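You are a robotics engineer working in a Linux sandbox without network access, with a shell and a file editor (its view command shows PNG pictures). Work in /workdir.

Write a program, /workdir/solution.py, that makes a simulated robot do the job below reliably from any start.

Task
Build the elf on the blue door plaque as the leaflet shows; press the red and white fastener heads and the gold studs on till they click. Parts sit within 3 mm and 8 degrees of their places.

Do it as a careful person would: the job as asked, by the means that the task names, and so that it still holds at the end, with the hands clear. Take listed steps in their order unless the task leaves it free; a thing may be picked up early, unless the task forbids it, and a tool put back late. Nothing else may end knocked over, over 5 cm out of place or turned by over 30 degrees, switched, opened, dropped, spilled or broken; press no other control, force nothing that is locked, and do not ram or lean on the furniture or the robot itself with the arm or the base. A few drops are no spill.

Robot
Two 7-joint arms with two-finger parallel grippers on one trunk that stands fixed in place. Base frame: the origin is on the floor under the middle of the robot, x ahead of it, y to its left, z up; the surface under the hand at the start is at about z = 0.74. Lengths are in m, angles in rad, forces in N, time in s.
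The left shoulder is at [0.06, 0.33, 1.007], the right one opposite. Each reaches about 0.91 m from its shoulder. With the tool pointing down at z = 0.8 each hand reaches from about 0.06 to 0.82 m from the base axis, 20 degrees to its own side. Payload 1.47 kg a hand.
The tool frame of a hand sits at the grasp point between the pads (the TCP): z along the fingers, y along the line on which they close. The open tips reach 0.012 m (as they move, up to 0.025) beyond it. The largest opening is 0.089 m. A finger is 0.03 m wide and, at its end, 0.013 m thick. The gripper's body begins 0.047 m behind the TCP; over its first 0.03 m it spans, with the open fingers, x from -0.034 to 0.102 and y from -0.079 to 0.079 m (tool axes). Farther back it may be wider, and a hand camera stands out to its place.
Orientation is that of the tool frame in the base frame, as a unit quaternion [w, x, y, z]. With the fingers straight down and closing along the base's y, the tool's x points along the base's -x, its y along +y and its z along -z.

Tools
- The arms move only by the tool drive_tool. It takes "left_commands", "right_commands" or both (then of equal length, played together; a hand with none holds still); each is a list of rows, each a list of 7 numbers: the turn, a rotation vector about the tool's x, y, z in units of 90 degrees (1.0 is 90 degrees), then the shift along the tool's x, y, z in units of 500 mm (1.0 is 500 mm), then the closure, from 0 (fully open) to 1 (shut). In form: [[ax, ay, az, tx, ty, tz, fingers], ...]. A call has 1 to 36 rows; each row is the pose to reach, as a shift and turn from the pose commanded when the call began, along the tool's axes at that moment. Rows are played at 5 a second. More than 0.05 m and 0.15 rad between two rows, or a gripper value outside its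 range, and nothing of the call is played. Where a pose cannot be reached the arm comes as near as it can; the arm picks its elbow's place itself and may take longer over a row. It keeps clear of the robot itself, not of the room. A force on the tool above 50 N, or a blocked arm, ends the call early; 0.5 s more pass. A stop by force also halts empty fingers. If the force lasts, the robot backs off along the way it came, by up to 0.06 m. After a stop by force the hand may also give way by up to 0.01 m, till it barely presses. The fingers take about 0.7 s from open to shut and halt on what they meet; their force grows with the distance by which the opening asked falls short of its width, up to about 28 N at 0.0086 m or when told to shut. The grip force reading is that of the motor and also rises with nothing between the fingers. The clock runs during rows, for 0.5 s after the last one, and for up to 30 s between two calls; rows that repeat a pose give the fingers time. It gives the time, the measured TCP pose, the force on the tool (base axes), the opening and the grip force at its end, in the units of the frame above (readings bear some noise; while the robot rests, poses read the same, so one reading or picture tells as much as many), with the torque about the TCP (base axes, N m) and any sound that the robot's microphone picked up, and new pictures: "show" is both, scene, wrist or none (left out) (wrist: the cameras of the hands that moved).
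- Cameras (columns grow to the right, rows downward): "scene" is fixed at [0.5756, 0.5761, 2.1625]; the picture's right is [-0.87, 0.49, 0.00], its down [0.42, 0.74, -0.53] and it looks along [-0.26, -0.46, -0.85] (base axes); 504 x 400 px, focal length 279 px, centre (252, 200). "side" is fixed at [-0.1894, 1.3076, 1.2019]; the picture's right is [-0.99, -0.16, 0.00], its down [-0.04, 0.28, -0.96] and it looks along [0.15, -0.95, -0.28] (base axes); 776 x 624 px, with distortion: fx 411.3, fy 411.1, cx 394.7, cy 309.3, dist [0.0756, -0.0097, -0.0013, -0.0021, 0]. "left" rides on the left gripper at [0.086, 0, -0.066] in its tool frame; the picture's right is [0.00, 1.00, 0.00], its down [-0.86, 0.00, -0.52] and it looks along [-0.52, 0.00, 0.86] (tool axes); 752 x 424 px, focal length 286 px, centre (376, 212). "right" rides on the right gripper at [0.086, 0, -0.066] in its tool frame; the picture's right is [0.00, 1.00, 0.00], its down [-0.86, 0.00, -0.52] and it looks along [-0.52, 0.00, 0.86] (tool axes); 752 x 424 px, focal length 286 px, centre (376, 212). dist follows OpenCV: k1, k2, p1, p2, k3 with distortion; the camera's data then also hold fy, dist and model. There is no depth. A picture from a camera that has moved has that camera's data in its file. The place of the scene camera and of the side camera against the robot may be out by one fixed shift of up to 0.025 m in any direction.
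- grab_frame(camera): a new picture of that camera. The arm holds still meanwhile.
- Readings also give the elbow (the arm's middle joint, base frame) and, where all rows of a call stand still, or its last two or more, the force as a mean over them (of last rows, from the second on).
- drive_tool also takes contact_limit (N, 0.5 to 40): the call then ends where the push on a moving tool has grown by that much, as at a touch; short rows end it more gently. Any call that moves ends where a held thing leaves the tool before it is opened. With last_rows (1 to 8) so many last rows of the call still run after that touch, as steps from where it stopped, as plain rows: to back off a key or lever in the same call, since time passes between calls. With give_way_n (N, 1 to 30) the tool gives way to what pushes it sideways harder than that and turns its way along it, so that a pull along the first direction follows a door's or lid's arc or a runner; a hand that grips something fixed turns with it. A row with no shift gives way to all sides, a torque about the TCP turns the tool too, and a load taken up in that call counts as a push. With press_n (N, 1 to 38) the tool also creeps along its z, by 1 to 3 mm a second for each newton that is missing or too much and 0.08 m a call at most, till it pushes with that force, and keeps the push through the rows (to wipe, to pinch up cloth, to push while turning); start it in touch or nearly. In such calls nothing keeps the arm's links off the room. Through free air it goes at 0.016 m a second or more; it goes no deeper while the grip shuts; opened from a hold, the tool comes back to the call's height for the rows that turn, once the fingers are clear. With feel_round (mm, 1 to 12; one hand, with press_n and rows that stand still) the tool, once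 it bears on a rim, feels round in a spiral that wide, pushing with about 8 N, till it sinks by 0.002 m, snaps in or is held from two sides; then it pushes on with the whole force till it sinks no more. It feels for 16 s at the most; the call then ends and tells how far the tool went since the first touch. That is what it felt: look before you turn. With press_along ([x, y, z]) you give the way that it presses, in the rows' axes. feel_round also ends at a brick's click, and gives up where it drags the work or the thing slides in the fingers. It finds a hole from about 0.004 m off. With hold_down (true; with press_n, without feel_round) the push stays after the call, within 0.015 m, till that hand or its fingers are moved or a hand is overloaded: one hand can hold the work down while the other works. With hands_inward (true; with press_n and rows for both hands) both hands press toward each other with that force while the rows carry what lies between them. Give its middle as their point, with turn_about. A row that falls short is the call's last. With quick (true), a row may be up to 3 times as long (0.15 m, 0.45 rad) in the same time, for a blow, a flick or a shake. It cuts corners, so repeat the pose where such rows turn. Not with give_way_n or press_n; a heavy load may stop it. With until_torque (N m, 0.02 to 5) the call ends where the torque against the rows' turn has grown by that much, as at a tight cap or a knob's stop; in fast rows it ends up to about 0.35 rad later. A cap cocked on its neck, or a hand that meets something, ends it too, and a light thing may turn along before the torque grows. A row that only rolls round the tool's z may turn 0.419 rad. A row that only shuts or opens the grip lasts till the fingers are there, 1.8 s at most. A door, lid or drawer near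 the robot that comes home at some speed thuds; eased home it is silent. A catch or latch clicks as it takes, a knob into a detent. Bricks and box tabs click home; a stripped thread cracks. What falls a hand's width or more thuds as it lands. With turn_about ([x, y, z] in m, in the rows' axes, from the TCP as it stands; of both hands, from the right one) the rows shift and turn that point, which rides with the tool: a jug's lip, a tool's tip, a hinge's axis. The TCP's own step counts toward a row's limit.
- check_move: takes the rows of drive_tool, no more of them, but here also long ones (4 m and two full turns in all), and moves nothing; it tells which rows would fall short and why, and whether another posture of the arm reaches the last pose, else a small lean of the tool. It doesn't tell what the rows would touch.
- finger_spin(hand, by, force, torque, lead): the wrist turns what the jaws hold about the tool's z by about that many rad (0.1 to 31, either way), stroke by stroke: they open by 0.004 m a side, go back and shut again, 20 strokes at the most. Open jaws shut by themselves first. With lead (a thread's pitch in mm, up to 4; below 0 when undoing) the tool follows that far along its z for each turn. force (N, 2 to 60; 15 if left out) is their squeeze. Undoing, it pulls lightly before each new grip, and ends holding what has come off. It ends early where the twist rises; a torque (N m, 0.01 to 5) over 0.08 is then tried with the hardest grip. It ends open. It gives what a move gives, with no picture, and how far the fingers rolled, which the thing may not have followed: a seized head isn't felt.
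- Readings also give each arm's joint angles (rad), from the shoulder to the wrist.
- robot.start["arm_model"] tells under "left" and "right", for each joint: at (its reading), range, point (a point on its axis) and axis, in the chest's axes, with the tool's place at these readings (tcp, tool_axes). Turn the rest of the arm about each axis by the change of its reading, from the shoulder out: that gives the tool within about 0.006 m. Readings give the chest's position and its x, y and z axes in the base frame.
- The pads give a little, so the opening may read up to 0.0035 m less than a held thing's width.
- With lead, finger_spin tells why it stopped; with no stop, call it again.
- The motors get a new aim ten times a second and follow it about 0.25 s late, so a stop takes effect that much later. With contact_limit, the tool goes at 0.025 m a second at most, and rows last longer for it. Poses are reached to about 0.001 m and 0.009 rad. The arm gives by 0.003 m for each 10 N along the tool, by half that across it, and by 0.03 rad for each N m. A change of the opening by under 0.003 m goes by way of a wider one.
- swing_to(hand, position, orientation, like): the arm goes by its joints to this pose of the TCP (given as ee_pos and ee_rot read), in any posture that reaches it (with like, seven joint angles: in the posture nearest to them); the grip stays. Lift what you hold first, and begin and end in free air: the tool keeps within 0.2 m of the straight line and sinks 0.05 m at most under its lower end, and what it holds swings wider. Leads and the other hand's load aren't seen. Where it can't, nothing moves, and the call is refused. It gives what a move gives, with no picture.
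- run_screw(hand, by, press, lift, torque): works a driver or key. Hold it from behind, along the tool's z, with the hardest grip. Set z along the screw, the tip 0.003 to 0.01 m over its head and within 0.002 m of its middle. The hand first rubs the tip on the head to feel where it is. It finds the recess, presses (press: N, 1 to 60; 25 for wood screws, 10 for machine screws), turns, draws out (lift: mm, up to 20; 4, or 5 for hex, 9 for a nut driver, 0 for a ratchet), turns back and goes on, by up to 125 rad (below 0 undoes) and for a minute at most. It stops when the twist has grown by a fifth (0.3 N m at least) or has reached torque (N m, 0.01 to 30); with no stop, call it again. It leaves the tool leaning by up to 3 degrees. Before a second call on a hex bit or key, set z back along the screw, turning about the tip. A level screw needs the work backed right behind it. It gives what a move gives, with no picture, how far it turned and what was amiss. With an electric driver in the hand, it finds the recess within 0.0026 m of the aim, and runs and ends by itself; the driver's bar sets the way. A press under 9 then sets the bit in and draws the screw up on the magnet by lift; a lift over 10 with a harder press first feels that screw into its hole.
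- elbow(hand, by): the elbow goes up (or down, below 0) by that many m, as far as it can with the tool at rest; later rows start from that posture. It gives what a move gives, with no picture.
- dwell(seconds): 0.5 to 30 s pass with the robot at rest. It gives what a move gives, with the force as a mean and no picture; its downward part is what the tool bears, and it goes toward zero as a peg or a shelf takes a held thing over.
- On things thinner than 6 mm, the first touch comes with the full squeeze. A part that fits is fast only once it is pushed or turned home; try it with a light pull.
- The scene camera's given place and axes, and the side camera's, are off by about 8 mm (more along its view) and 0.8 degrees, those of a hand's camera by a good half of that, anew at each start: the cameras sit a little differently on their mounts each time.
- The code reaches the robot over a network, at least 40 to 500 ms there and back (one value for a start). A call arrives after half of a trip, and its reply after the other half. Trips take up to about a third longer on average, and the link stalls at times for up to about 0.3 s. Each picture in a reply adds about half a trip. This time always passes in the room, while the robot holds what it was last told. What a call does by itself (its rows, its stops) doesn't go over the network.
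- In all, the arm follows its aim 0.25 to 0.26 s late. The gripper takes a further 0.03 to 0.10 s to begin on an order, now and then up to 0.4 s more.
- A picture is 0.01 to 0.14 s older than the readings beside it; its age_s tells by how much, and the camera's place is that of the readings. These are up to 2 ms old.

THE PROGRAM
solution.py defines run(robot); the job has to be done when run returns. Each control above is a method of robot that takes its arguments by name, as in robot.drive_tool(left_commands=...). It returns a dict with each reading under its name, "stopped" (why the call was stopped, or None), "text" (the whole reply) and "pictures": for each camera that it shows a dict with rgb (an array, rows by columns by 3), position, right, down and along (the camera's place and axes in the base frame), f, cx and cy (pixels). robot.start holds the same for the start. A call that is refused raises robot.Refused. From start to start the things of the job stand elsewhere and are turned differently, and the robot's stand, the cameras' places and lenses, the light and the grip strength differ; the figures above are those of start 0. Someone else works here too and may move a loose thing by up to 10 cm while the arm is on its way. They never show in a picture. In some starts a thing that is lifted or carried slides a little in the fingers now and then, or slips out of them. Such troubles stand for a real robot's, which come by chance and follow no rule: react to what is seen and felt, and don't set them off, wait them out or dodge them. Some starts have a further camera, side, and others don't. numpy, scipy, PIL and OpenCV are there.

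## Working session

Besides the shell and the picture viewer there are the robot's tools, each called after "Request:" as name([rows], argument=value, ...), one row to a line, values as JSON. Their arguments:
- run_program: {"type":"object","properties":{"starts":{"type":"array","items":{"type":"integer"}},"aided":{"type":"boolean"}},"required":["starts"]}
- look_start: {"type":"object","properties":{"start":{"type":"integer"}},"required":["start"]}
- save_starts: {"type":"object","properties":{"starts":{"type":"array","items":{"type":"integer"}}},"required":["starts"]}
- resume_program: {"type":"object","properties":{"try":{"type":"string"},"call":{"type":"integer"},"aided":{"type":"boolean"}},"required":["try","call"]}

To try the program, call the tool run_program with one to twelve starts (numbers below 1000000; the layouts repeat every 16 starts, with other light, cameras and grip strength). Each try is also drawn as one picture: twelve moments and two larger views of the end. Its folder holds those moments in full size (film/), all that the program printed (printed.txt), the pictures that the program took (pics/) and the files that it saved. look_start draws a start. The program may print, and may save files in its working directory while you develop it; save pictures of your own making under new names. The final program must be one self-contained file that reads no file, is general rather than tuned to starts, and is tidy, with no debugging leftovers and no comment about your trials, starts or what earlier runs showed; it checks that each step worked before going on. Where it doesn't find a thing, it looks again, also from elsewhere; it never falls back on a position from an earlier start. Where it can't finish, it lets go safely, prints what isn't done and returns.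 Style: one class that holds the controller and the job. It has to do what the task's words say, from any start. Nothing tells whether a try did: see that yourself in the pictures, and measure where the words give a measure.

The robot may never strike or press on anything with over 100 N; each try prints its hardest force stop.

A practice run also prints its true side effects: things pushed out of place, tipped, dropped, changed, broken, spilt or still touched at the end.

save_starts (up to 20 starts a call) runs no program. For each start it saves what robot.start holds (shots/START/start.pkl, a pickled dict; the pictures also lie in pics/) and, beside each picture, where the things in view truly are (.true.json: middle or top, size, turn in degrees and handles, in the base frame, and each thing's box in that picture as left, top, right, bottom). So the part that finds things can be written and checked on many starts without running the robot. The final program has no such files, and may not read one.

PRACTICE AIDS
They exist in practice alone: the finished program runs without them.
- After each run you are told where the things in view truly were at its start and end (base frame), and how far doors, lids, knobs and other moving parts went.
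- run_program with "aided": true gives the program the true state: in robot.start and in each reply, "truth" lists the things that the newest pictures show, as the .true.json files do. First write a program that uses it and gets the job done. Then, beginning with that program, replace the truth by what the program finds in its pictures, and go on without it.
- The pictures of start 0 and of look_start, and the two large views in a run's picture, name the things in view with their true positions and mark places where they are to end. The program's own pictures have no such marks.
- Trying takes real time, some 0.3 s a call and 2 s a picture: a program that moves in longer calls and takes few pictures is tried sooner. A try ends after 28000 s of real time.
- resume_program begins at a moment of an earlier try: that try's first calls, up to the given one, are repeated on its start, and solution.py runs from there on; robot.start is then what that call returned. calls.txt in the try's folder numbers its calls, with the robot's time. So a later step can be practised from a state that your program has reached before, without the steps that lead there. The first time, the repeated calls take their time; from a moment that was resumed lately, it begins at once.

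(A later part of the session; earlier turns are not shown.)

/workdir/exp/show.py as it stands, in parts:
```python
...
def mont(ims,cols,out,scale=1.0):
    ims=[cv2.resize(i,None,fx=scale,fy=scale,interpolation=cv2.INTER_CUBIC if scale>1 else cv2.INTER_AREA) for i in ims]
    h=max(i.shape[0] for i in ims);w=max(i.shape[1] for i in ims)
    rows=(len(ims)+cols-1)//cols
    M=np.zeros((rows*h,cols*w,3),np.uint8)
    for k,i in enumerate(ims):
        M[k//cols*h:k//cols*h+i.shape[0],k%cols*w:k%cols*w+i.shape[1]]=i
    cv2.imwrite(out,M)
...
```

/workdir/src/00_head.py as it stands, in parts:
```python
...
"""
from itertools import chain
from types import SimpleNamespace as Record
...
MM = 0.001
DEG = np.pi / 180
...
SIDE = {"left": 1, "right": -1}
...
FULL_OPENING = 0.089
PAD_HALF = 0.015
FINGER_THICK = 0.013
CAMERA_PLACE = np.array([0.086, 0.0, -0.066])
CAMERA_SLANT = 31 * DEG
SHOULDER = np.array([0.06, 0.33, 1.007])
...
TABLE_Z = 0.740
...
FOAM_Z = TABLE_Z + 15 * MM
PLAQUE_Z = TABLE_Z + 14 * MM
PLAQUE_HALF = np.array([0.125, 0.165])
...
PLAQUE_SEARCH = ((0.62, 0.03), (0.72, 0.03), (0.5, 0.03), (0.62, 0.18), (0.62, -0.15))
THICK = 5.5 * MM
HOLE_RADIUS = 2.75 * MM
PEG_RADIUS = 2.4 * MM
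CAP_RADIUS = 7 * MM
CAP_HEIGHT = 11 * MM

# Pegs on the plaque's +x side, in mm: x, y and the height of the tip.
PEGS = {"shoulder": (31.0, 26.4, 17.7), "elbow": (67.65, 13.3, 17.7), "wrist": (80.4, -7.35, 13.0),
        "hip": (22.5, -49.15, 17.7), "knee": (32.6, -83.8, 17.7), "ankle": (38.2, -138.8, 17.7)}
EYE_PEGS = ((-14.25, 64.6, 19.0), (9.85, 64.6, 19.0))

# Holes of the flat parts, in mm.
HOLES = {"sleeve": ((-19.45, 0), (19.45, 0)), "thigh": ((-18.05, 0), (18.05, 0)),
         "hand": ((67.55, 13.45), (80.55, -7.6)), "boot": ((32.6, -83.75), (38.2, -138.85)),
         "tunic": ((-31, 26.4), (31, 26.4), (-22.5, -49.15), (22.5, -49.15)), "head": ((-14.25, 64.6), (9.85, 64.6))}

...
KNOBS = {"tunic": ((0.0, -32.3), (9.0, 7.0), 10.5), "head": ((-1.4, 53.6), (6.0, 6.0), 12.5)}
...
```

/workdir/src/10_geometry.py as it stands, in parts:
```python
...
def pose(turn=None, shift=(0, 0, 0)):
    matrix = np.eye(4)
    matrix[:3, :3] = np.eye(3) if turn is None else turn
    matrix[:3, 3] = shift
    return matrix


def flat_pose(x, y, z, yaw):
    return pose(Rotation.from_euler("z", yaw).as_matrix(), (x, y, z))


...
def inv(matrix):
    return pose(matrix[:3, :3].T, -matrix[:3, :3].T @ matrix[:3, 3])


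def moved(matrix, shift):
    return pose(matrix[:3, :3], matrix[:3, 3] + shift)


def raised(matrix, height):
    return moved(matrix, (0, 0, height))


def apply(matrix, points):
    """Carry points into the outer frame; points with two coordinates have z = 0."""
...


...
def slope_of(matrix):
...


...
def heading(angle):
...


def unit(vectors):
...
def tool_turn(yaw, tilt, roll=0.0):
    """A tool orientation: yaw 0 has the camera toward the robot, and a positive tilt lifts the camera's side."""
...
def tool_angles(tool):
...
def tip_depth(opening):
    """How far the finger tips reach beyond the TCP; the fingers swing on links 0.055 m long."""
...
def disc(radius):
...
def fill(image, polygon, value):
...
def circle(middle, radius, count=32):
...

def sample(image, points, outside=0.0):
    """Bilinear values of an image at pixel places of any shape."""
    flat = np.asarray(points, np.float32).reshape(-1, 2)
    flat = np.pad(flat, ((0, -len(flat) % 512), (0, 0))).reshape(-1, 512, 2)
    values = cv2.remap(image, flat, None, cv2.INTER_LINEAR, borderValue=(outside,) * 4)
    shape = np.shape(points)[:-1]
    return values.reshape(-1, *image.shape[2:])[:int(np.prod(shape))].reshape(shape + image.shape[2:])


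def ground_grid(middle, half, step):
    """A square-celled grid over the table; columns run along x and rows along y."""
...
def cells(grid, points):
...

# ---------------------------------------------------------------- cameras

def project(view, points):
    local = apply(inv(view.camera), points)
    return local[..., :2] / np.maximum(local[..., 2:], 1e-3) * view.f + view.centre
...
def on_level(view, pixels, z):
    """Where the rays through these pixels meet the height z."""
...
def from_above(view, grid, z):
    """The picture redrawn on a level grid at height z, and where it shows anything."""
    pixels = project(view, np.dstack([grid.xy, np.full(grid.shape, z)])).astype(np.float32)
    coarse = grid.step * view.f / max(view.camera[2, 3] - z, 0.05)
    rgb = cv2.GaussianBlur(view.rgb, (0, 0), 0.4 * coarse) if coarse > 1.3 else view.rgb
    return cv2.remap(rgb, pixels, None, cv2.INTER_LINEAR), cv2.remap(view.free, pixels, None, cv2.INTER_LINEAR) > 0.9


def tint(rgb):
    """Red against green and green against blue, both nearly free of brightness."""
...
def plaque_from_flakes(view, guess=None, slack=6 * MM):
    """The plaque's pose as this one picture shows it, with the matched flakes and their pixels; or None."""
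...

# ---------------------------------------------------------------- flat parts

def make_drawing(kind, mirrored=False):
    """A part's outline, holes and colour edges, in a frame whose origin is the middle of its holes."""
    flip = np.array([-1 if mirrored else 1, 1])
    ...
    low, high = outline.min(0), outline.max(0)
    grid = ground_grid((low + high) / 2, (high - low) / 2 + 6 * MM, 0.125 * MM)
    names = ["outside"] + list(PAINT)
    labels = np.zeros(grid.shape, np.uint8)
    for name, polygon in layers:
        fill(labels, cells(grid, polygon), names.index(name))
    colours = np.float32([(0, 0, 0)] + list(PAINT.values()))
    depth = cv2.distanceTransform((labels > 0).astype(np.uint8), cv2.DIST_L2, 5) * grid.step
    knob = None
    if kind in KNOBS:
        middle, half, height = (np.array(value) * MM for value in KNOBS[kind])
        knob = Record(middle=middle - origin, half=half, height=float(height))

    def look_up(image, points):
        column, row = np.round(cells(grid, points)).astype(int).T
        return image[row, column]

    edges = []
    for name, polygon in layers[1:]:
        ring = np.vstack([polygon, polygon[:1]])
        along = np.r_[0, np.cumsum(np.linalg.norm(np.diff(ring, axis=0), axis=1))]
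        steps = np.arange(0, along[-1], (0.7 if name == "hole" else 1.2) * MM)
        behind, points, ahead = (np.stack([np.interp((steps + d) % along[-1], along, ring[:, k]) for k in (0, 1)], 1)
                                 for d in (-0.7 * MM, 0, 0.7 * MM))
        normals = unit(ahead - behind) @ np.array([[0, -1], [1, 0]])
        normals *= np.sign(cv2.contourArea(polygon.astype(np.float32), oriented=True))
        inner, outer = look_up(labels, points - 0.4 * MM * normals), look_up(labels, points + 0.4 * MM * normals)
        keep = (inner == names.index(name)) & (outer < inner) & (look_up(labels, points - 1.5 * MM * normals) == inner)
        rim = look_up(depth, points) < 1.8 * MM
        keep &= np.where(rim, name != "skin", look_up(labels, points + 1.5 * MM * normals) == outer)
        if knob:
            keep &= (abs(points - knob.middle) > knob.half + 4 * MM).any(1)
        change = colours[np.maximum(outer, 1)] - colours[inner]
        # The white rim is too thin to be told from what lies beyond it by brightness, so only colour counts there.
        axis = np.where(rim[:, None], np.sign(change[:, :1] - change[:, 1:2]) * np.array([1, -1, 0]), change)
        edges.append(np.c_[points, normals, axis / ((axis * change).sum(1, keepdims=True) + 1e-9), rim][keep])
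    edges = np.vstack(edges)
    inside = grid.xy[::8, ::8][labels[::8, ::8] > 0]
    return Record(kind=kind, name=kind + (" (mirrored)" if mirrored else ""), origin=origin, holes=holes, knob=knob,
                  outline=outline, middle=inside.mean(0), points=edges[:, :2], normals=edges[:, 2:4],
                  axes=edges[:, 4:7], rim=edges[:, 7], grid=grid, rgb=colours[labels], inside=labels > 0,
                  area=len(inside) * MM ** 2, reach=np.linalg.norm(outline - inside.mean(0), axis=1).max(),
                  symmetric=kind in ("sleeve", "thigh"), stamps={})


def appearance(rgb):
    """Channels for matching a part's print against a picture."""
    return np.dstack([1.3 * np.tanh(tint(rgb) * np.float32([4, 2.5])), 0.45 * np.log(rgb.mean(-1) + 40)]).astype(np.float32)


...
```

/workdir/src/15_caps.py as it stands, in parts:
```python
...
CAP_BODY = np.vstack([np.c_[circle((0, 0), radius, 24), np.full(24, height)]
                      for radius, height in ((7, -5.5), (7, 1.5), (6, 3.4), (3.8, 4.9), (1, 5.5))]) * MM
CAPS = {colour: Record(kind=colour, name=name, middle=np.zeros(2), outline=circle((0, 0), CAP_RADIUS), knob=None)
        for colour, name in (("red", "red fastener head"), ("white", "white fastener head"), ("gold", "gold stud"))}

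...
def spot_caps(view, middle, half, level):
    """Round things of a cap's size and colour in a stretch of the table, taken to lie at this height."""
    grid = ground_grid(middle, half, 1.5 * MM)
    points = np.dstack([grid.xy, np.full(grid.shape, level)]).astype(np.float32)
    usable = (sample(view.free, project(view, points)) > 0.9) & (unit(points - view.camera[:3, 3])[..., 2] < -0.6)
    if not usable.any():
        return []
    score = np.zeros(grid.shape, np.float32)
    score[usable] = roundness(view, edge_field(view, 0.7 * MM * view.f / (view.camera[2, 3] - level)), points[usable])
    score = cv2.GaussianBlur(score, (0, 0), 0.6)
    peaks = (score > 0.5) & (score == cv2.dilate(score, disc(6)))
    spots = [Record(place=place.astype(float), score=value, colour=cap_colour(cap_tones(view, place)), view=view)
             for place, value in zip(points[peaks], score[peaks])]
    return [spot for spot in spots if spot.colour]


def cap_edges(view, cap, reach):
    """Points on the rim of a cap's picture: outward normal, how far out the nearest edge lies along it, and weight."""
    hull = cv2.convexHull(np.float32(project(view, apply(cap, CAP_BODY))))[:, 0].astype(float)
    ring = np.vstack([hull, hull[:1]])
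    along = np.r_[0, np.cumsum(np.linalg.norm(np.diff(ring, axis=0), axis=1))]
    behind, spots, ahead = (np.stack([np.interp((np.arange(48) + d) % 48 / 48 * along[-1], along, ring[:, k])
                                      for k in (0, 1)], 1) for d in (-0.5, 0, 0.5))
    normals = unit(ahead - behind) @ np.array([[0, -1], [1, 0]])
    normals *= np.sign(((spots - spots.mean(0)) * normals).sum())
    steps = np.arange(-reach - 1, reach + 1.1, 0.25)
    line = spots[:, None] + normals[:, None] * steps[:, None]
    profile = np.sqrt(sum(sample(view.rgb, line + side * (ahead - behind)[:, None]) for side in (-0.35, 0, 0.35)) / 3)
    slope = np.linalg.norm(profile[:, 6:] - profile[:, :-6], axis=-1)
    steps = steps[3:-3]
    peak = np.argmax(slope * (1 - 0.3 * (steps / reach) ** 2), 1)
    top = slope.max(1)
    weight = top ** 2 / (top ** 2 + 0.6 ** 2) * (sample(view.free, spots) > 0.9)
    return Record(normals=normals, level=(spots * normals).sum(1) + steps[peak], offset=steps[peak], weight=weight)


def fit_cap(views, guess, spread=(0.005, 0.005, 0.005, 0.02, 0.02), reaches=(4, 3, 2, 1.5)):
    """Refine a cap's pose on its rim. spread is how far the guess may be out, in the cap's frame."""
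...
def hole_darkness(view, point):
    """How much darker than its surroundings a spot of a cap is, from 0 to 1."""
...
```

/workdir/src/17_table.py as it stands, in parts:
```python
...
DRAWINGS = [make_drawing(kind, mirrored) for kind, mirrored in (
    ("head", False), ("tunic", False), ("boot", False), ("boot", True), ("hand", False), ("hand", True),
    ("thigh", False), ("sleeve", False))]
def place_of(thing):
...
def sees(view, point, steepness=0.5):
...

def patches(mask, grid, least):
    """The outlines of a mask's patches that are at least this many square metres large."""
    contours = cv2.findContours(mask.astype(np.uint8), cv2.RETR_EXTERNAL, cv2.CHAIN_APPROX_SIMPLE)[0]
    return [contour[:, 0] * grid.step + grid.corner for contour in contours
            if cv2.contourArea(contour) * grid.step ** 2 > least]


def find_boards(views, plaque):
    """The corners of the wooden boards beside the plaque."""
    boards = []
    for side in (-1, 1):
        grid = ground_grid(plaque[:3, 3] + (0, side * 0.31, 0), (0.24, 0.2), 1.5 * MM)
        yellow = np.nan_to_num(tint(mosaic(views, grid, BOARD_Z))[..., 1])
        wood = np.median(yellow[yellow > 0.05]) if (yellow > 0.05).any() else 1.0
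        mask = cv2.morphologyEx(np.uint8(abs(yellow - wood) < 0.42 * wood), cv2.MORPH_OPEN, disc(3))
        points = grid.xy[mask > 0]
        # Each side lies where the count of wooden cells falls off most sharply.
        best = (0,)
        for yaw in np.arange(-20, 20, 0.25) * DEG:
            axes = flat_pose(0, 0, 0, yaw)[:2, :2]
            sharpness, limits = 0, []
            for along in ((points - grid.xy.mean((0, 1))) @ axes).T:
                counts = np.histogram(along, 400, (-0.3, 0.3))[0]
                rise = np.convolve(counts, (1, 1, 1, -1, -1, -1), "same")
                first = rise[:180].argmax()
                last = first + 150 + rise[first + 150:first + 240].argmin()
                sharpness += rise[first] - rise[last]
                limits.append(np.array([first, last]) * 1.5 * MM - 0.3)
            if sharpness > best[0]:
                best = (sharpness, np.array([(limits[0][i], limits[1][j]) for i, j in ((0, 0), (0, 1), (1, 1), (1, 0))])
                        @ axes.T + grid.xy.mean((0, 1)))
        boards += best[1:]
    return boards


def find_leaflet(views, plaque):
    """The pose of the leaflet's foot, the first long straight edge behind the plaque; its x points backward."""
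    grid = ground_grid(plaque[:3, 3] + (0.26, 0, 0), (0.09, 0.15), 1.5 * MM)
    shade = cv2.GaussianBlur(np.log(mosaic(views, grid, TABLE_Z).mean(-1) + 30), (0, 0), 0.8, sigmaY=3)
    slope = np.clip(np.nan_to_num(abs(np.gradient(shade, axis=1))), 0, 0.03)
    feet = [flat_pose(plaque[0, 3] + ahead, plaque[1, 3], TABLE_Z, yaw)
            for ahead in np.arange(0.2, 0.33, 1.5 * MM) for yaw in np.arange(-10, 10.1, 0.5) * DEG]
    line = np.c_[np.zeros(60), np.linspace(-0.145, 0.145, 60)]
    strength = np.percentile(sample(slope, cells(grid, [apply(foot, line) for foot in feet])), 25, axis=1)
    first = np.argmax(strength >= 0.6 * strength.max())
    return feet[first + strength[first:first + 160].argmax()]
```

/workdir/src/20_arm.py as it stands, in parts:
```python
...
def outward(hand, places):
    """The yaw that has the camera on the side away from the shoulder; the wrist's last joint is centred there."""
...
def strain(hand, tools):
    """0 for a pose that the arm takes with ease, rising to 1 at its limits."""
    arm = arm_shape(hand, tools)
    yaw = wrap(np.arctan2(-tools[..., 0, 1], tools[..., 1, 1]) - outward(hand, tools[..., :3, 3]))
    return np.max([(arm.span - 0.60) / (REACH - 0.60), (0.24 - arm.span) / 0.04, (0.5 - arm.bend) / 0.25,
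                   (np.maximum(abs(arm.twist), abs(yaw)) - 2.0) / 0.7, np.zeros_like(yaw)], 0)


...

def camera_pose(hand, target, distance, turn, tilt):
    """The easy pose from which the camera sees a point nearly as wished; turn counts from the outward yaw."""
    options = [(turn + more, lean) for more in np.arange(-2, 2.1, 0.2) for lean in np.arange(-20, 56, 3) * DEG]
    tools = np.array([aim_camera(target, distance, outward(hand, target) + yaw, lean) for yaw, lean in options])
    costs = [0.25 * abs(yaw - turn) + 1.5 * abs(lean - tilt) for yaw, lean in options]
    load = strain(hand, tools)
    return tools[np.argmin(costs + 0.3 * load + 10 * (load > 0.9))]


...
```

```bash
cd /workdir && python3 - <<'E'
import re
def sub(f,a,b,n=1):
    s=open(f).read(); assert s.count(a)>=1,(f,a); open(f,'w').write(s.replace(a,b) if n==0 else s.replace(a,b,n))
H='src/00_head.py'; G='src/10_geometry.py'; C='src/15_caps.py'; T='src/17_table.py'; A='src/20_arm.py'
sub(H,"FINGER_THICK = 0.013\n","FINGER_THICK = 0.013\nFINGER_GAP = 3.5 * MM\n")
sub(H,"THICK = 5.5 * MM\n","LEAFLET_HALF = 0.215\nLEAFLET_LEAN = 30 * DEG\nCLEAR_Z = PLAQUE_Z + 35 * MM\nTHICK = 5.5 * MM\n")
sub(H,"CAP_HEIGHT = 11 * MM\n","CAP_HEIGHT = 11 * MM\nCAP_SOCKET = 6.2 * MM\n")
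sub(H,"EYE_PEGS = ((-14.25, 64.6, 19.0), (9.85, 64.6, 19.0))\n","""EYE_PEGS = ((-14.25, 64.6, 19.0), (9.85, 64.6, 19.0))

# Spacers on the plaque, in mm: the radius of those round a peg, and the middle, half sizes and height of the head's.
SPACERS = {"wrist": 9.5, "ankle": 12.5}
HEAD_SPACER = ((-3.5, 97.5), (20.0, 40.0), 11.3)
""")
sub(G,'''def sample(image, points, outside=0.0):''','''def box(middle, half):
    return np.asarray(middle) + np.asarray(half) * ((-1, -1), (-1, 1), (1, 1), (1, -1))


def along_outline(polygon, step, shift=0.0):
    """Evenly spaced points round a polygon."""
    ring = np.vstack([polygon, polygon[:1]])
    along = np.r_[0, np.cumsum(np.linalg.norm(np.diff(ring, axis=0), axis=1))]
    steps = (np.arange(0, along[-1], step) + shift) % along[-1]
    return np.stack([np.interp(steps, along, ring[:, k]) for k in (0, 1)], 1)


def at_height(points, z):
    return np.concatenate([points, np.full_like(points[..., :1], z)], -1)


def face(polygon, z):
    """Points a millimetre apart that cover a level polygon."""
    grid = ground_grid(np.mean(polygon, 0), np.ptp(polygon, axis=0), MM)
    inside = np.zeros(grid.shape, np.uint8)
    fill(inside, cells(grid, polygon), 1)
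    return at_height(grid.xy[inside > 0], z)


def sample(image, points, outside=0.0):''')
sub(G,'''

# ---------------------------------------------------------------- cameras
''','''

def cell_index(grid, points):
    """Rows and columns of the cells that these points lie in."""
    column, row = np.moveaxis(np.clip(np.round(cells(grid, points)), 0, np.array(grid.shape[::-1]) - 1), -1, 0)
    return row.astype(int), column.astype(int)


# ---------------------------------------------------------------- cameras
''')
sub(G,"project(view, np.dstack([grid.xy, np.full(grid.shape, z)]))","project(view, at_height(grid.xy, z))")
sub(G,'''    knob = None
    if kind in KNOBS:
        middle, half, height = (np.array(value) * MM for value in KNOBS[kind])
        knob = Record(middle=middle - origin, half=half, height=float(height))

    def look_up(image, points):
        column, row = np.round(cells(grid, points)).astype(int).T
        return image[row, column]

''','''    inside = grid.xy[::8, ::8][labels[::8, ::8] > 0]
    knob, top = None, at_height(inside, 0)
    if kind in KNOBS:
        middle, half, height = (np.array(value) * MM for value in KNOBS[kind])
        knob = Record(middle=middle - origin, half=half, height=float(height))
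        knob.outline = circle(knob.middle, half[0]) if kind == "head" else box(knob.middle, half)
        top = np.vstack([top, face(knob.outline, knob.height)])

    def look_up(image, points):
        return image[cell_index(grid, points)]

''')
sub(G,'''        ring = np.vstack([polygon, polygon[:1]])
        along = np.r_[0, np.cumsum(np.linalg.norm(np.diff(ring, axis=0), axis=1))]
        steps = np.arange(0, along[-1], (0.7 if name == "hole" else 1.2) * MM)
        behind, points, ahead = (np.stack([np.interp((steps + d) % along[-1], along, ring[:, k]) for k in (0, 1)], 1)
                                 for d in (-0.7 * MM, 0, 0.7 * MM))
''','''        behind, points, ahead = (along_outline(polygon, (0.7 if name == "hole" else 1.2) * MM, shift * MM)
                                 for shift in (-0.7, 0, 0.7))
''')
sub(G,'''    inside = grid.xy[::8, ::8][labels[::8, ::8] > 0]
    return Record(kind=kind, name=kind + (" (mirrored)" if mirrored else ""), origin=origin, holes=holes, knob=knob,
                  outline=outline, middle''','''    return Record(kind=kind, name=kind + (" (mirrored)" if mirrored else ""), origin=origin, holes=holes, knob=knob,
                  flat=True, top=top, bottom=at_height(outline, -THICK), grips=None,
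                  outline=outline, middle''')
sub(G,'''

# ---------------------------------------------------------------- flat parts
''','''

def refine_plaque(view, guess):
    """The plaque's level pose, corrected a little by the flakes in one close picture; None if too few show."""
    seen = plaque_from_flakes(view, guess)
    if not seen:
        return None

    def residuals(values):
        error = project(view, apply(guess @ flat_pose(*values), seen.points)) - seen.pixels
        return np.r_[error.ravel(), values / (3 * MM, 3 * MM, MM, DEG)]

    return guess @ flat_pose(*least_squares(residuals, np.zeros(4), x_scale=MM, loss="soft_l1", f_scale=0.5).x)


# ---------------------------------------------------------------- flat parts
''')
sub(C,'''CAPS = {colour: Record(kind=colour, name=name, middle=np.zeros(2), outline=circle((0, 0), CAP_RADIUS), knob=None)
''','''CAPS = {colour: Record(kind=colour, name=name, middle=np.zeros(2), outline=circle((0, 0), CAP_RADIUS), flat=False,
                       top=np.vstack([face(circle((0, 0), CAP_RADIUS), z * MM) for z in range(-5, 6)]),
                       bottom=CAP_BODY, grips=None)
''')
sub(C,"np.dstack([grid.xy, np.full(grid.shape, level)]).astype(np.float32)","np.float32(at_height(grid.xy, level))")
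sub(C,'''    ring = np.vstack([hull, hull[:1]])
    along = np.r_[0, np.cumsum(np.linalg.norm(np.diff(ring, axis=0), axis=1))]
    behind, spots, ahead = (np.stack([np.interp((np.arange(48) + d) % 48 / 48 * along[-1], along, ring[:, k])
                                      for k in (0, 1)], 1) for d in (-0.5, 0, 0.5))
''','''    step = cv2.arcLength(np.float32(hull), True) / 47.9
    behind, spots, ahead = (along_outline(hull, step, shift * step) for shift in (-0.5, 0, 0.5))
''')
s=open(C).read()+'''

def cap_pose(place, yaw, slope):
    """A cap whose axis leans by slope from the upright; its y stays level."""
    return pose(Rotation.from_euler("ZY", (yaw, slope)).as_matrix(), place)


def locate_cap(views, cap):
    """A cap's pose from close pictures: it may stand upright, lean, lie on its side or stand on its dome."""
    place = place_of(cap)
    spots = [max(spot_caps(view, place, 0.012, place[2]), key=lambda spot: spot.score, default=None) for view in views]
    if all(spots):
        eyes = [view.camera[:3, 3] for view in views]
        across = [np.eye(3) - np.outer(way, way) for way in unit(np.array([spot.place for spot in spots]) - eyes)]
        place = np.linalg.solve(sum(across), sum(matrix @ eye for matrix, eye in zip(across, eyes)))
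    starts = [place - (0, 0, lower * MM) for lower in (0, 2.5, 5)]
    upright, inverted = (max((fit_cap(views, cap_pose(start, 0, slope)) for start in starts), key=lambda fit: fit.score)
                         for slope in (0, np.pi))
    inverted.score += np.mean([hole_darkness(view, apply(inverted.pose, (0, 0, -CAP_HEIGHT / 2))) for view in views]) \\
        * 0.7 - 0.25
    lying = max((fit_cap(views, cap_pose(start, yaw, np.pi / 2), (0.005, 0.005, 0.005, 0.3, 0.02))
                 for start in starts[:2] for yaw in np.arange(0, 360, 30) * DEG), key=lambda fit: fit.score)
    lying.score -= 0.08
    best = max(upright, inverted, lying, key=lambda fit: fit.score)
    axis = best.pose[:3, 2]
    slope = np.round(slope_of(best.pose) / (np.pi / 2)) * np.pi / 2
    return Record(shape=cap.shape, pose=cap_pose(best.pose[:3, 3], np.arctan2(axis[1], axis[0]), slope),
                  score=best.score, scores=(upright.score, inverted.score, lying.score))
'''
open(C,'w').write(s)
sub(T,'''        if printed or np.linalg.norm(fittings - spot.place, axis=1).min() < 0.016 \\
                or apply(inv(leaflet), spot.place)[0] > -4 * MM:
            continue
        near = [group for group in groups if np.linalg.norm(group[0].place - spot.place) < 11 * MM]
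        (near[0] if near else groups.append([]) or groups[-1]).append(spot)
''','''        if printed or np.linalg.norm(fittings - spot.place, axis=1).min() < 0.016 \\
                or leaflet_height(leaflet, spot.place) > TABLE_Z:
            continue
        near = [group for group in groups if np.linalg.norm(group[0].place - spot.place) < 11 * MM]
        if near:
            near[0].append(spot)
        else:
            groups.append([spot])
''')
sub(T,'''    """The pose of the leaflet's foot, the first long straight edge behind the plaque; its x points backward."""
    grid = ground_grid(plaque[:3, 3] + (0.26, 0, 0), (0.09, 0.15), 1.5 * MM)
''','''    """The middle of the leaflet's foot, the first long straight edge behind the plaque; its x points backward."""
    grid = ground_grid(plaque[:3, 3] + (0.26, 0, 0), (0.13, 0.45), 1.5 * MM)
''')
sub(T,'''    return feet[first + strength[first:first + 160].argmax()]
''','''    foot = feet[first + strength[first:first + 160].argmax()]
    across = np.arange(-0.44, 0.44, 5 * MM)
    edge = np.max([sample(slope, cells(grid, apply(foot, np.c_[np.full(len(across), ahead * MM), across])))
                   for ahead in (-1.5, 0, 1.5)], 0)
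    return foot @ pose(None, (0, across[np.convolve(edge, np.ones(int(2 * LEAFLET_HALF / (5 * MM))), "same").argmax()], 0))


def leaflet_height(leaflet, points):
    """How high the leaflet stands at these places, with a margin round it."""
    behind, across = np.moveaxis(apply(inv(leaflet), points)[..., :2], -1, 0)
    under = (behind > -4 * MM) & (abs(across) < LEAFLET_HALF + 0.015)
    return TABLE_Z + under * np.clip(0.02 + behind / np.tan(LEAFLET_LEAN), 0, 0.35)


def find_foam(views, grid, things):
    """Which cells of a grid show the boards' dark foam pads, and which cells show at all."""
    shown, dark = np.zeros(grid.shape, bool), np.ones(grid.shape, bool)
    for view in views:
        rgb, seen = from_above(view, grid, FOAM_Z)
        hidden = np.zeros(grid.shape, np.uint8)
        for thing in things:
            if sees(view, place_of(thing), 0.3):
                outline = on_level(view, project(view, apply(thing.pose, thing.shape.outline)), FOAM_Z)
                fill(hidden, cells(grid, outline), 1)
        seen &= np.linalg.norm(grid.xy - view.camera[:2, 3], axis=-1) < view.camera[2, 3] - FOAM_Z
        seen &= cv2.dilate(hidden, disc(2)) == 0
        shown |= seen
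        dark &= ~seen | ((rgb.max(-1) < 110) & (abs(tint(rgb)).max(-1) < 0.07))
    return cv2.morphologyEx(np.uint8(dark & shown), cv2.MORPH_OPEN, disc(3)) > 0, shown
''')
s=open(T).read(); i=s.index('def patches('); j=s.index('def find_boards('); open(T,'w').write(s[:i]+s[j:])
sub(A,"(0.5 - arm.bend) / 0.25,","(0.9 - arm.bend) / 0.62,")
sub(A,'''def camera_pose(hand, target, distance, turn, tilt):''','''def camera_pose(hand, target, distance, turn, tilt, off=0.0):''')
sub(A,"outward(hand, target) + yaw, lean) for yaw","outward(hand, target) + yaw, lean, off) for yaw")
sub(A,"1.5 * abs(lean - tilt)","1.2 * abs(lean - tilt)")
sub(A,"costs + 0.3 * load + 10","costs + 0.6 * load ** 2 + 10")
E
cat > src/25_plan.py <<'E'


# ---------------------------------------------------------------- the leaflet's steps

def peg_tip(name, side):
    return np.array(PEGS[name]) * (side, 1, 1) * MM


def make_steps():
    """The seats on the plaque, grouped by the leaflet's steps. slide is how far a thing goes down its pegs."""
    drawings = {drawing.name: drawing for drawing in DRAWINGS}
    sides = ((1, "right"), (-1, "left"))

    def link(kind, upper, lower, side, word):
        start, end = peg_tip(upper, side), peg_tip(lower, side)
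        place = flat_pose(*(start + end)[:2] / 2, THICK, np.arctan2(end[1] - start[1], end[0] - start[0]))
        return Record(name=f"{word} {kind}", shape=drawings[kind], pose=place, slide=start[2], done=False)

    def cover(name, drawing, floor=THICK, tip=peg_tip("hip", 1)[2]):
        return Record(name=name, shape=drawing, pose=flat_pose(*drawing.origin, floor + THICK, 0), slide=tip - floor,
                      done=False)

    def cap(colour, peg, side, word):
        place = pose(None, peg_tip(peg, side) + (0, 0, CAP_HEIGHT / 2 - CAP_SOCKET))
        return Record(name=f"{CAPS[colour].name} at the {word} {peg}", shape=CAPS[colour], pose=place, slide=CAP_SOCKET,
                      done=False)

    return [[link(*joints, *side) for joints in (("thigh", "hip", "knee"), ("sleeve", "shoulder", "elbow"))
             for side in sides],
            [cover("tunic", drawings["tunic"])],
            [cover(f"{word} {kind}", drawings[kind + (" (mirrored)" if side < 0 else "")])
             for kind in ("boot", "hand") for side, word in sides],
            [cap(*joint, *side) for joint in (("red", "shoulder"), ("red", "hip"), ("white", "elbow"), ("white", "knee"),
                                              ("gold", "ankle")) for side in sides],
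            [cover("head", drawings["head"], HEAD_SPACER[2] * MM, EYE_PEGS[0][2] * MM)]]


def make_fittings():
    """Points that cover the tops of the plaque's pegs and spacers."""
    tips = [peg_tip(name, side) for name in PEGS for side in (-1, 1)] + list(np.array(EYE_PEGS) * MM)
    middle, half, height = (np.array(value) * MM for value in HEAD_SPACER)
    return np.vstack([face(circle(tip[:2], PEG_RADIUS), tip[2]) for tip in tips] + [face(box(middle, half), height)]
                     + [face(circle(peg_tip(name, side)[:2], radius * MM), THICK)
                        for name, radius in SPACERS.items() for side in (-1, 1)])


FITTINGS = make_fittings()


# ---------------------------------------------------------------- grips

def bundle(grips):
    tools, widths, costs = map(np.array, zip(*grips))
    return Record(tools=tools, widths=widths, costs=costs)


def part_grips(drawing):
    """Tool poses in a flat part's frame where the pads meet opposite edges of it, or of its knob, squarely."""
    top = drawing.knob.height if drawing.knob else 0.0
    depths = (top - 3.5 * MM, top - 5 * MM) if drawing.knob else (4.4 * MM, 3.0 * MM)
    outline = along_outline(drawing.knob.outline if drawing.knob else drawing.outline, 0.2 * MM)
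    grips = []
    for yaw in np.arange(0, 360, 10) * DEG:
        # along points to the camera's side of the tool, across is the line on which the fingers close.
        along, across = -heading(yaw), heading(yaw + np.pi / 2)
        places = np.arange((outline @ along).min(), (outline @ along).max(), MM)
        slices = abs(outline @ along - places[:, None]) < 0.6 * MM
        high, low = (side * np.where(slices, side * outline @ across, -1).max(1) for side in (1, -1))
        slant = np.maximum(*(abs(np.gradient(cv2.blur(edge, (1, 3))[:, 0], MM)) for edge in (high, low)))
        square = (slant < 0.22) & (high - low < FULL_OPENING - 4 * FINGER_GAP) & (high - low > 8 * MM)
        for tilt, depth in product(np.array((-20, 0, 15, 30, 45)) * DEG, depths):
            # The pad's stretch beside its lowest corner that lies lower than the part's top.
            slope = max(np.tan(abs(tilt)), 1e-3)
            ends = np.array([-depth * slope, min(depth / slope, 2 * PAD_HALF * np.cos(tilt))]) * (-1 if tilt < 0 else 1)
            firm = ends * (1 - 2 * MM / depth) if tilt else ends + (3 * MM, -3 * MM)
            for corner in np.arange(places[0] - 0.03, places[-1] + 0.03, (6 if tilt == 0 else 2) * MM):
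                touched, held = ((places >= corner + min(span)) & (places <= corner + max(span)) for span in (ends, firm))
                if not (held & square).any():
                    continue
                far, near = high[touched].max(), low[touched].min()
                contacts = places[held & square & (high - low > far - near - 0.4 * MM)]
                if not len(contacts):
                    continue
                turn = tool_turn(yaw, tilt)
                tip = np.r_[corner * along + (far + near) / 2 * across, top - depth]
                tool = pose(turn, tip - turn @ (PAD_HALF * (1 if tilt < 0 else -1), 0, tip_depth(far - near)))
                lever = abs(contacts - (drawing.middle if drawing.knob else np.zeros(2)) @ along).min()
                aside = abs(contacts.mean() - corner - firm.mean()) / np.ptp(firm)
                grips.append((tool, far - near, lever / 0.03 + 0.6 * (depth != depths[0]) + aside
                              + 0.8 * abs(tilt - 10 * DEG) + 2 * slant[np.isin(places, contacts)].min()))
    return bundle(grips)


def cap_grips():
    """Tool poses in a cap's frame where the pads hold its straight side, from above, beside or below."""
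    side = np.c_[np.zeros(14), np.zeros(14), np.linspace(-5.25, 1.25, 14) * MM]
    tip, grips = tip_depth(2 * CAP_RADIUS), []
    for tilt, aside, depth in product(np.arange(-180, 180, 10) * DEG, np.array((-11, -9, -7, -4, 0, 4, 7, 9, 11)) * MM,
                                      np.arange(-1, 10) * MM):
        turn = tool_turn(0, tilt)
        tool = pose(turn, -turn @ (aside, 0, tip - depth))
        # The pads must reach past the cap's axis to both sides, or they would squeeze it out.
        points = apply(inv(tool), side + np.array([-2 * MM, 2 * MM])[:, None, None] * (1, 0, 0))
        overlap = 0.5 * MM * ((abs(points[..., 0]) < PAD_HALF) & (points[..., 2] < tip)).all(0).sum()
        if overlap >= 2.5 * MM:
            grips.append((tool, 2 * CAP_RADIUS, 0.4 * max(5.5 * MM - overlap, 0) / MM + abs(aside) / 0.05
                          + 0.4 * abs(np.sin(tilt - 5 * DEG))))
    return bundle(grips)


def grips_of(shape):
    shape.grips = shape.grips or (part_grips(shape) if shape.flat else cap_grips())
    return shape.grips


def alike(shape, at):
    """The poses in which a thing looks just as it does at this one."""
    count = 24 if not shape.flat else 2 if shape.symmetric else 1
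    return [at @ flat_pose(0, 0, 0, 2 * np.pi * turn / count) for turn in range(count)]


def underside(shape, at):
    return apply(at, shape.bottom)[:, 2].min()


# ---------------------------------------------------------------- room for the hand

# Points on a finger, as its x, its distance out from the pad and its distance back from the tip.
FINGER_CORNERS = np.array([(x, y, 0) for x in (-15, 15) for y in (1, 16.5)]) * MM
FINGER_SKIN = np.array([(x, y, 0) for x in range(-15, 16, 3) for y in (1, 5, 9, 13, 16.5)]
                       + [(x, y + 0.35 * back * (y > 9), back) for x in (-15, 15) for y in (2, 9, 16.5)
                          for back in (3, 7, 12, 18, 25, 32)]
                       + [(x, 16.5 + 0.35 * back, back) for x in (-9, -3, 3, 9) for back in (7, 14, 22)]) * MM
GRIPPER_SKIN = np.array([(x, y, z) for y in np.linspace(-79, 79, 9)
                         for x, z in ((-34, -47), (0, -47), (34, -47), (68, -47), (102, -47), (-34, -77))]
                        + [(118, y, -80) for y in (-25, 0, 25)]
                        + [(*rim, z) for rim in circle((0, 0), 55, 8) for z in (-130, -200)]) * MM


def make_relief(grid, ground, plaque, leaflet, things):
    """How high the table and all on it stand, also widened by several margins."""
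    ground = ground.copy()
    fill(ground, cells(grid, apply(plaque, box((0, 0), PLAQUE_HALF))), PLAQUE_Z)
    heights = np.maximum(ground, leaflet_height(leaflet, grid.xy), dtype=np.float32)
    points = np.vstack([apply(plaque, FITTINGS)] + [apply(thing.pose, thing.shape.top) for thing in things])
    np.maximum.at(heights, cell_index(grid, points), points[:, 2])
    return Record(grid=grid, ground=ground, plaque=plaque, taken=cv2.dilate(np.uint8(heights > ground), disc(6)) > 0,
                  widened=[cv2.dilate(heights, kernel) for kernel in (disc(1), disc(2), disc(4), np.ones((25, 25)))])


def finger_points(tools, widths, skin):
    local = np.stack(np.broadcast_arrays(skin[:, 0], widths[:, None] / 2 + skin[:, 1],
                                         tip_depth(widths)[:, None] - skin[:, 2]), -1)
    return np.concatenate([local, local * (1, -1, 1)], 1) @ tools[:, :3, :3].transpose(0, 2, 1) + tools[:, None, :3, 3]


def crowding(relief, tools, widths, skin):
    """How tight it is for the hand at these poses: 0 with room all round, infinite where it would collide."""
    points = finger_points(tools, widths, skin)
    index = cell_index(relief.grid, points)
    close, near, wide = ((heights[index] - points[..., 2]).max(1) / MM for heights in relief.widened[:3])
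    cost = np.where(close > 0.8, np.inf, 2 * np.clip(close + 0.7, 0, None) + 2.5 * (near > 0.8) + 0.7 * (wide > 0.8))
    if skin is FINGER_SKIN:
        points = GRIPPER_SKIN @ tools[:, :3, :3].transpose(0, 2, 1) + tools[:, None, :3, 3]
        body = (relief.widened[3][cell_index(relief.grid, points)] - points[..., 2]).max(1) / MM
        cost += np.where(body > -4, np.inf, np.clip(body + 12, 0, None) / 8)
    return cost


def hold_costs(relief, grips, places):
    """For each hand and grip, the cost of holding a thing at the best of these places, and that place's number."""
    best, which = np.full((2, len(grips.tools)), np.inf), np.zeros((2, len(grips.tools)), int)
    for number, place in enumerate(places):
        tools = place.pose @ grips.tools
        index = np.flatnonzero((tools[:, 2, 2] < -0.4) & (abs(tools[:, 2, 1]) < 0.55))
        for skin in (FINGER_CORNERS, FINGER_SKIN):
            cost = crowding(relief, tools[index], grips.widths[index], skin)
            index, cost = index[cost < np.inf], cost[cost < np.inf]
        loads = np.array([strain(hand, tools[index]) for hand in SIDE])
        cost = np.where(loads < 1, cost + 2 * loads ** 2 + place.cost, np.inf)
        which[:, index] = np.where(cost < best[:, index], number, which[:, index])
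        best[:, index] = np.minimum(cost, best[:, index])
    return best, which


# ---------------------------------------------------------------- planning a move

REGRIP_COST = 3.0


def seat_places(plaque, seats):
    """Where a thing may be let go on these seats: a flat part may also be left to slide the last bit by itself."""
    return [Record(pose=raised(at, lift * MM), cost=0.35 * lift * seat.shape.flat, seat=seat, aim=at)
            for seat in seats for at in alike(seat.shape, plaque @ seat.pose)
            for lift in ((0.5, 2.5, 5) if seat.shape.flat else (-0.3,))]


def free_places(relief, shape):
    """Some poses, well apart, in which a thing could be laid down on the plaque or next to it."""
    spots = ground_grid(relief.plaque[:3, 3], (0.13, 0.26), 0.015).xy.reshape(-1, 2)
    footprint = shape.top[::7, :2] - shape.middle if shape.flat else face(circle((0, 0), 0.024), 0)[::7, :2]
    places = []
    for yaw in np.arange(0, 180 if shape.flat and shape.symmetric else 360, 30) * DEG:
        turn = flat_pose(0, 0, 0, yaw)
        index = cell_index(relief.grid, spots[:, None] + apply(turn, footprint)[:, :2])
        levels = relief.ground[index]
        costs = np.ptp(levels, axis=1) / (4 * MM if shape.flat else 0.1 * MM) + (levels.max(1) < PLAQUE_Z - MM) * 3.0
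        costs = np.where(relief.taken[index].any(1) | (costs > (4 if shape.flat else 1)), np.inf, costs)
        for _ in range(5):
            number = np.argmin(costs + np.linalg.norm(spots - (0.55, 0), axis=1))
            if costs[number] < np.inf:
                at = moved(turn @ pose(None, (*-shape.middle, 0)), (*spots[number], levels[number].max()))
                places.append(Record(pose=at, cost=costs[number]))
                costs[np.linalg.norm(spots - spots[number], axis=1) < 0.07] = np.inf
    return places


def rests_for(relief, shape, flips):
    """Ways to lay a thing down for a new grip: each has the poses to let go in and those to take it up from."""
    def laid(place, slope, drop, cost):
        at = place.pose @ cap_pose((0, 0, 0), 0, slope * DEG)
        at = raised(at, place.pose[2, 3] - underside(shape, at) + drop * MM)
        return [Record(pose=at @ flat_pose(0, 0, 0, spin), cost=place.cost + cost, seat=None)
                for spin in ((0, np.pi) if not shape.flat or shape.symmetric else (0,))]

    rests = []
    for place in free_places(relief, shape):
        # A cap that is let go at a slant falls onto its base, or onto its side.
        standing = [(0, 0.3, 0)] + [(0, 2.0, 1)] * shape.flat + [(15, 0.5, 0.5), (15, 2.5, 1.2)] * flips
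        lying = [(90, 0.5, 0), (105, 0.5, 0.3), (105, 2.5, 1.0)]
        for ways in [standing] + [lying] * flips:
            rests.append(Record(down=[way for values in ways for way in laid(place, *values)],
                                up=laid(place, ways[0][0], 0, 0)))
    return rests


def plan_move(relief, thing, goals, failures, most=3):
    """The hand, grip and place for the next move of a thing toward one of the goals, with up to so many regrips."""
    grips = grips_of(thing.shape)
    sources = [Record(pose=at, cost=0.0) for at in alike(thing.shape, thing.pose)]
    for source in sources:
        source.cost = np.zeros(len(grips.tools))
    first, source = hold_costs(relief, grips, [Record(pose=place.pose, cost=0.0) for place in sources])
    tools = np.array([place.pose for place in sources])[source] @ grips.tools
    for failure in failures:
        first += 3 * ((np.linalg.norm(tools[..., :3, 3] - failure[:3, 3], axis=-1) < 0.02)
                      & (abs(tools[..., :3, 1] @ failure[:3, 1]) > 0.9))
    onward, which = hold_costs(relief, grips, goals)
    places = list(goals)
    if most and (first + grips.costs + onward).min() > REGRIP_COST + 2 and first.min() < np.inf:
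        rests = rests_for(relief, thing.shape, not thing.shape.flat and slope_of(thing.pose) > np.pi / 4)
        for rest in rests:
            rest.take, rest.lay = hold_costs(relief, grips, rest.up)[0], hold_costs(relief, grips, rest.down)
            rest.number = len(places)
            places += rest.down
        for _ in range(most):
            for rest, value in [(rest, (rest.take + grips.costs + onward).min()) for rest in rests]:
                cost = rest.lay[0] + REGRIP_COST + value
                which, onward = np.where(cost < onward, rest.number + rest.lay[1], which), np.minimum(cost, onward)
    costs = first + grips.costs + onward
    hand, grip = np.unravel_index(costs.argmin(), costs.shape)
    return Record(cost=costs.min(), hand=list(SIDE)[hand], grip=grips.tools[grip], width=grips.widths[grip],
                  source=sources[source[hand, grip]].pose, place=places[which[hand, grip]])
E
python3 - <<'E'
f='/workdir/src/25_plan.py'; s=open(f).read()
s=s.replace('''    for source in sources:
        source.cost = np.zeros(len(grips.tools))
    first, source = hold_costs(relief, grips, [Record(pose=place.pose, cost=0.0) for place in sources])
''','''    first, source = hold_costs(relief, grips, sources)
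''');open(f,'w').write(s)
f='/workdir/src/00_head.py'; s=open(f).read(); open(f,'w').write(s.replace("import chain","import chain, product"))
E
cat > exp/g1.py <<'E'
exec(open('exp/lib.py').read())
ims=[]
for d in DRAWINGS+[CAPS['red']]:
    t=time.time(); g=grips_of(d); print(d.name,len(g.tools),'%.1fs'%(time.time()-t),'cost',np.percentile(g.costs,(0,10,50,90)),'w',np.percentile(g.widths,(0,50,100))*1e3)
    if not d.flat or 'mirr' in d.name: continue
    im=np.full((480,480,3),255,np.uint8); px=lambda p:np.int32((np.asarray(p)[...,:2]-d.middle)*(1,-1)*(3000 if d.knob else 4000)+240)
    cv2.polylines(im,[px(d.outline)],True,(0,0,0))
    for T,w,c in sorted(zip(g.tools,g.widths,g.costs),key=lambda x:-x[2]):
        a=tool_angles(T)
        if abs(a[1]-30*DEG)<.01:
            p=apply(T,[(-.012,s*w/2,tip_depth(w)) for s in(-1,1)]); cv2.line(im,*map(tuple,px(p)),(0,int(255*max(0,1-c/2.5)),int(255*min(1,c/2.5))))
    ims.append(im)
mont(ims,3,'v/a.png')
E
./py exp/g1.py
```

```text
head 3132 0.5s cost [0.13 0.94 1.81 2.57] w [11.95 11.97 12.  ]
tunic 497 0.2s cost [0.09 0.47 1.08 1.74] w [14. 14. 18.]
boot 877 0.5s cost [0.46 1.14 1.72 2.35] w [19.34 39.55 58.49]
boot (mirrored) 877 0.5s cost [0.46 1.14 1.72 2.35] w [19.34 39.55 58.49]
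hand 635 0.4s cost [0.34 1.02 1.82 2.85] w [10.84 28.54 72.36]
hand (mirrored) 633 0.4s cost [0.34 1.02 1.81 2.85] w [10.84 28.46 72.36]
thigh 452 0.3s cost [0.15 0.5  1.12 1.74] w [28.68 33.94 63.79]
sleeve 450 0.3s cost [0.13 0.45 1.09 1.8 ] w [22.09 27.98 60.6 ]
red fastener head 2816 0.2s cost [0.03 0.21 0.45 0.92] w [14. 14. 14.]
```

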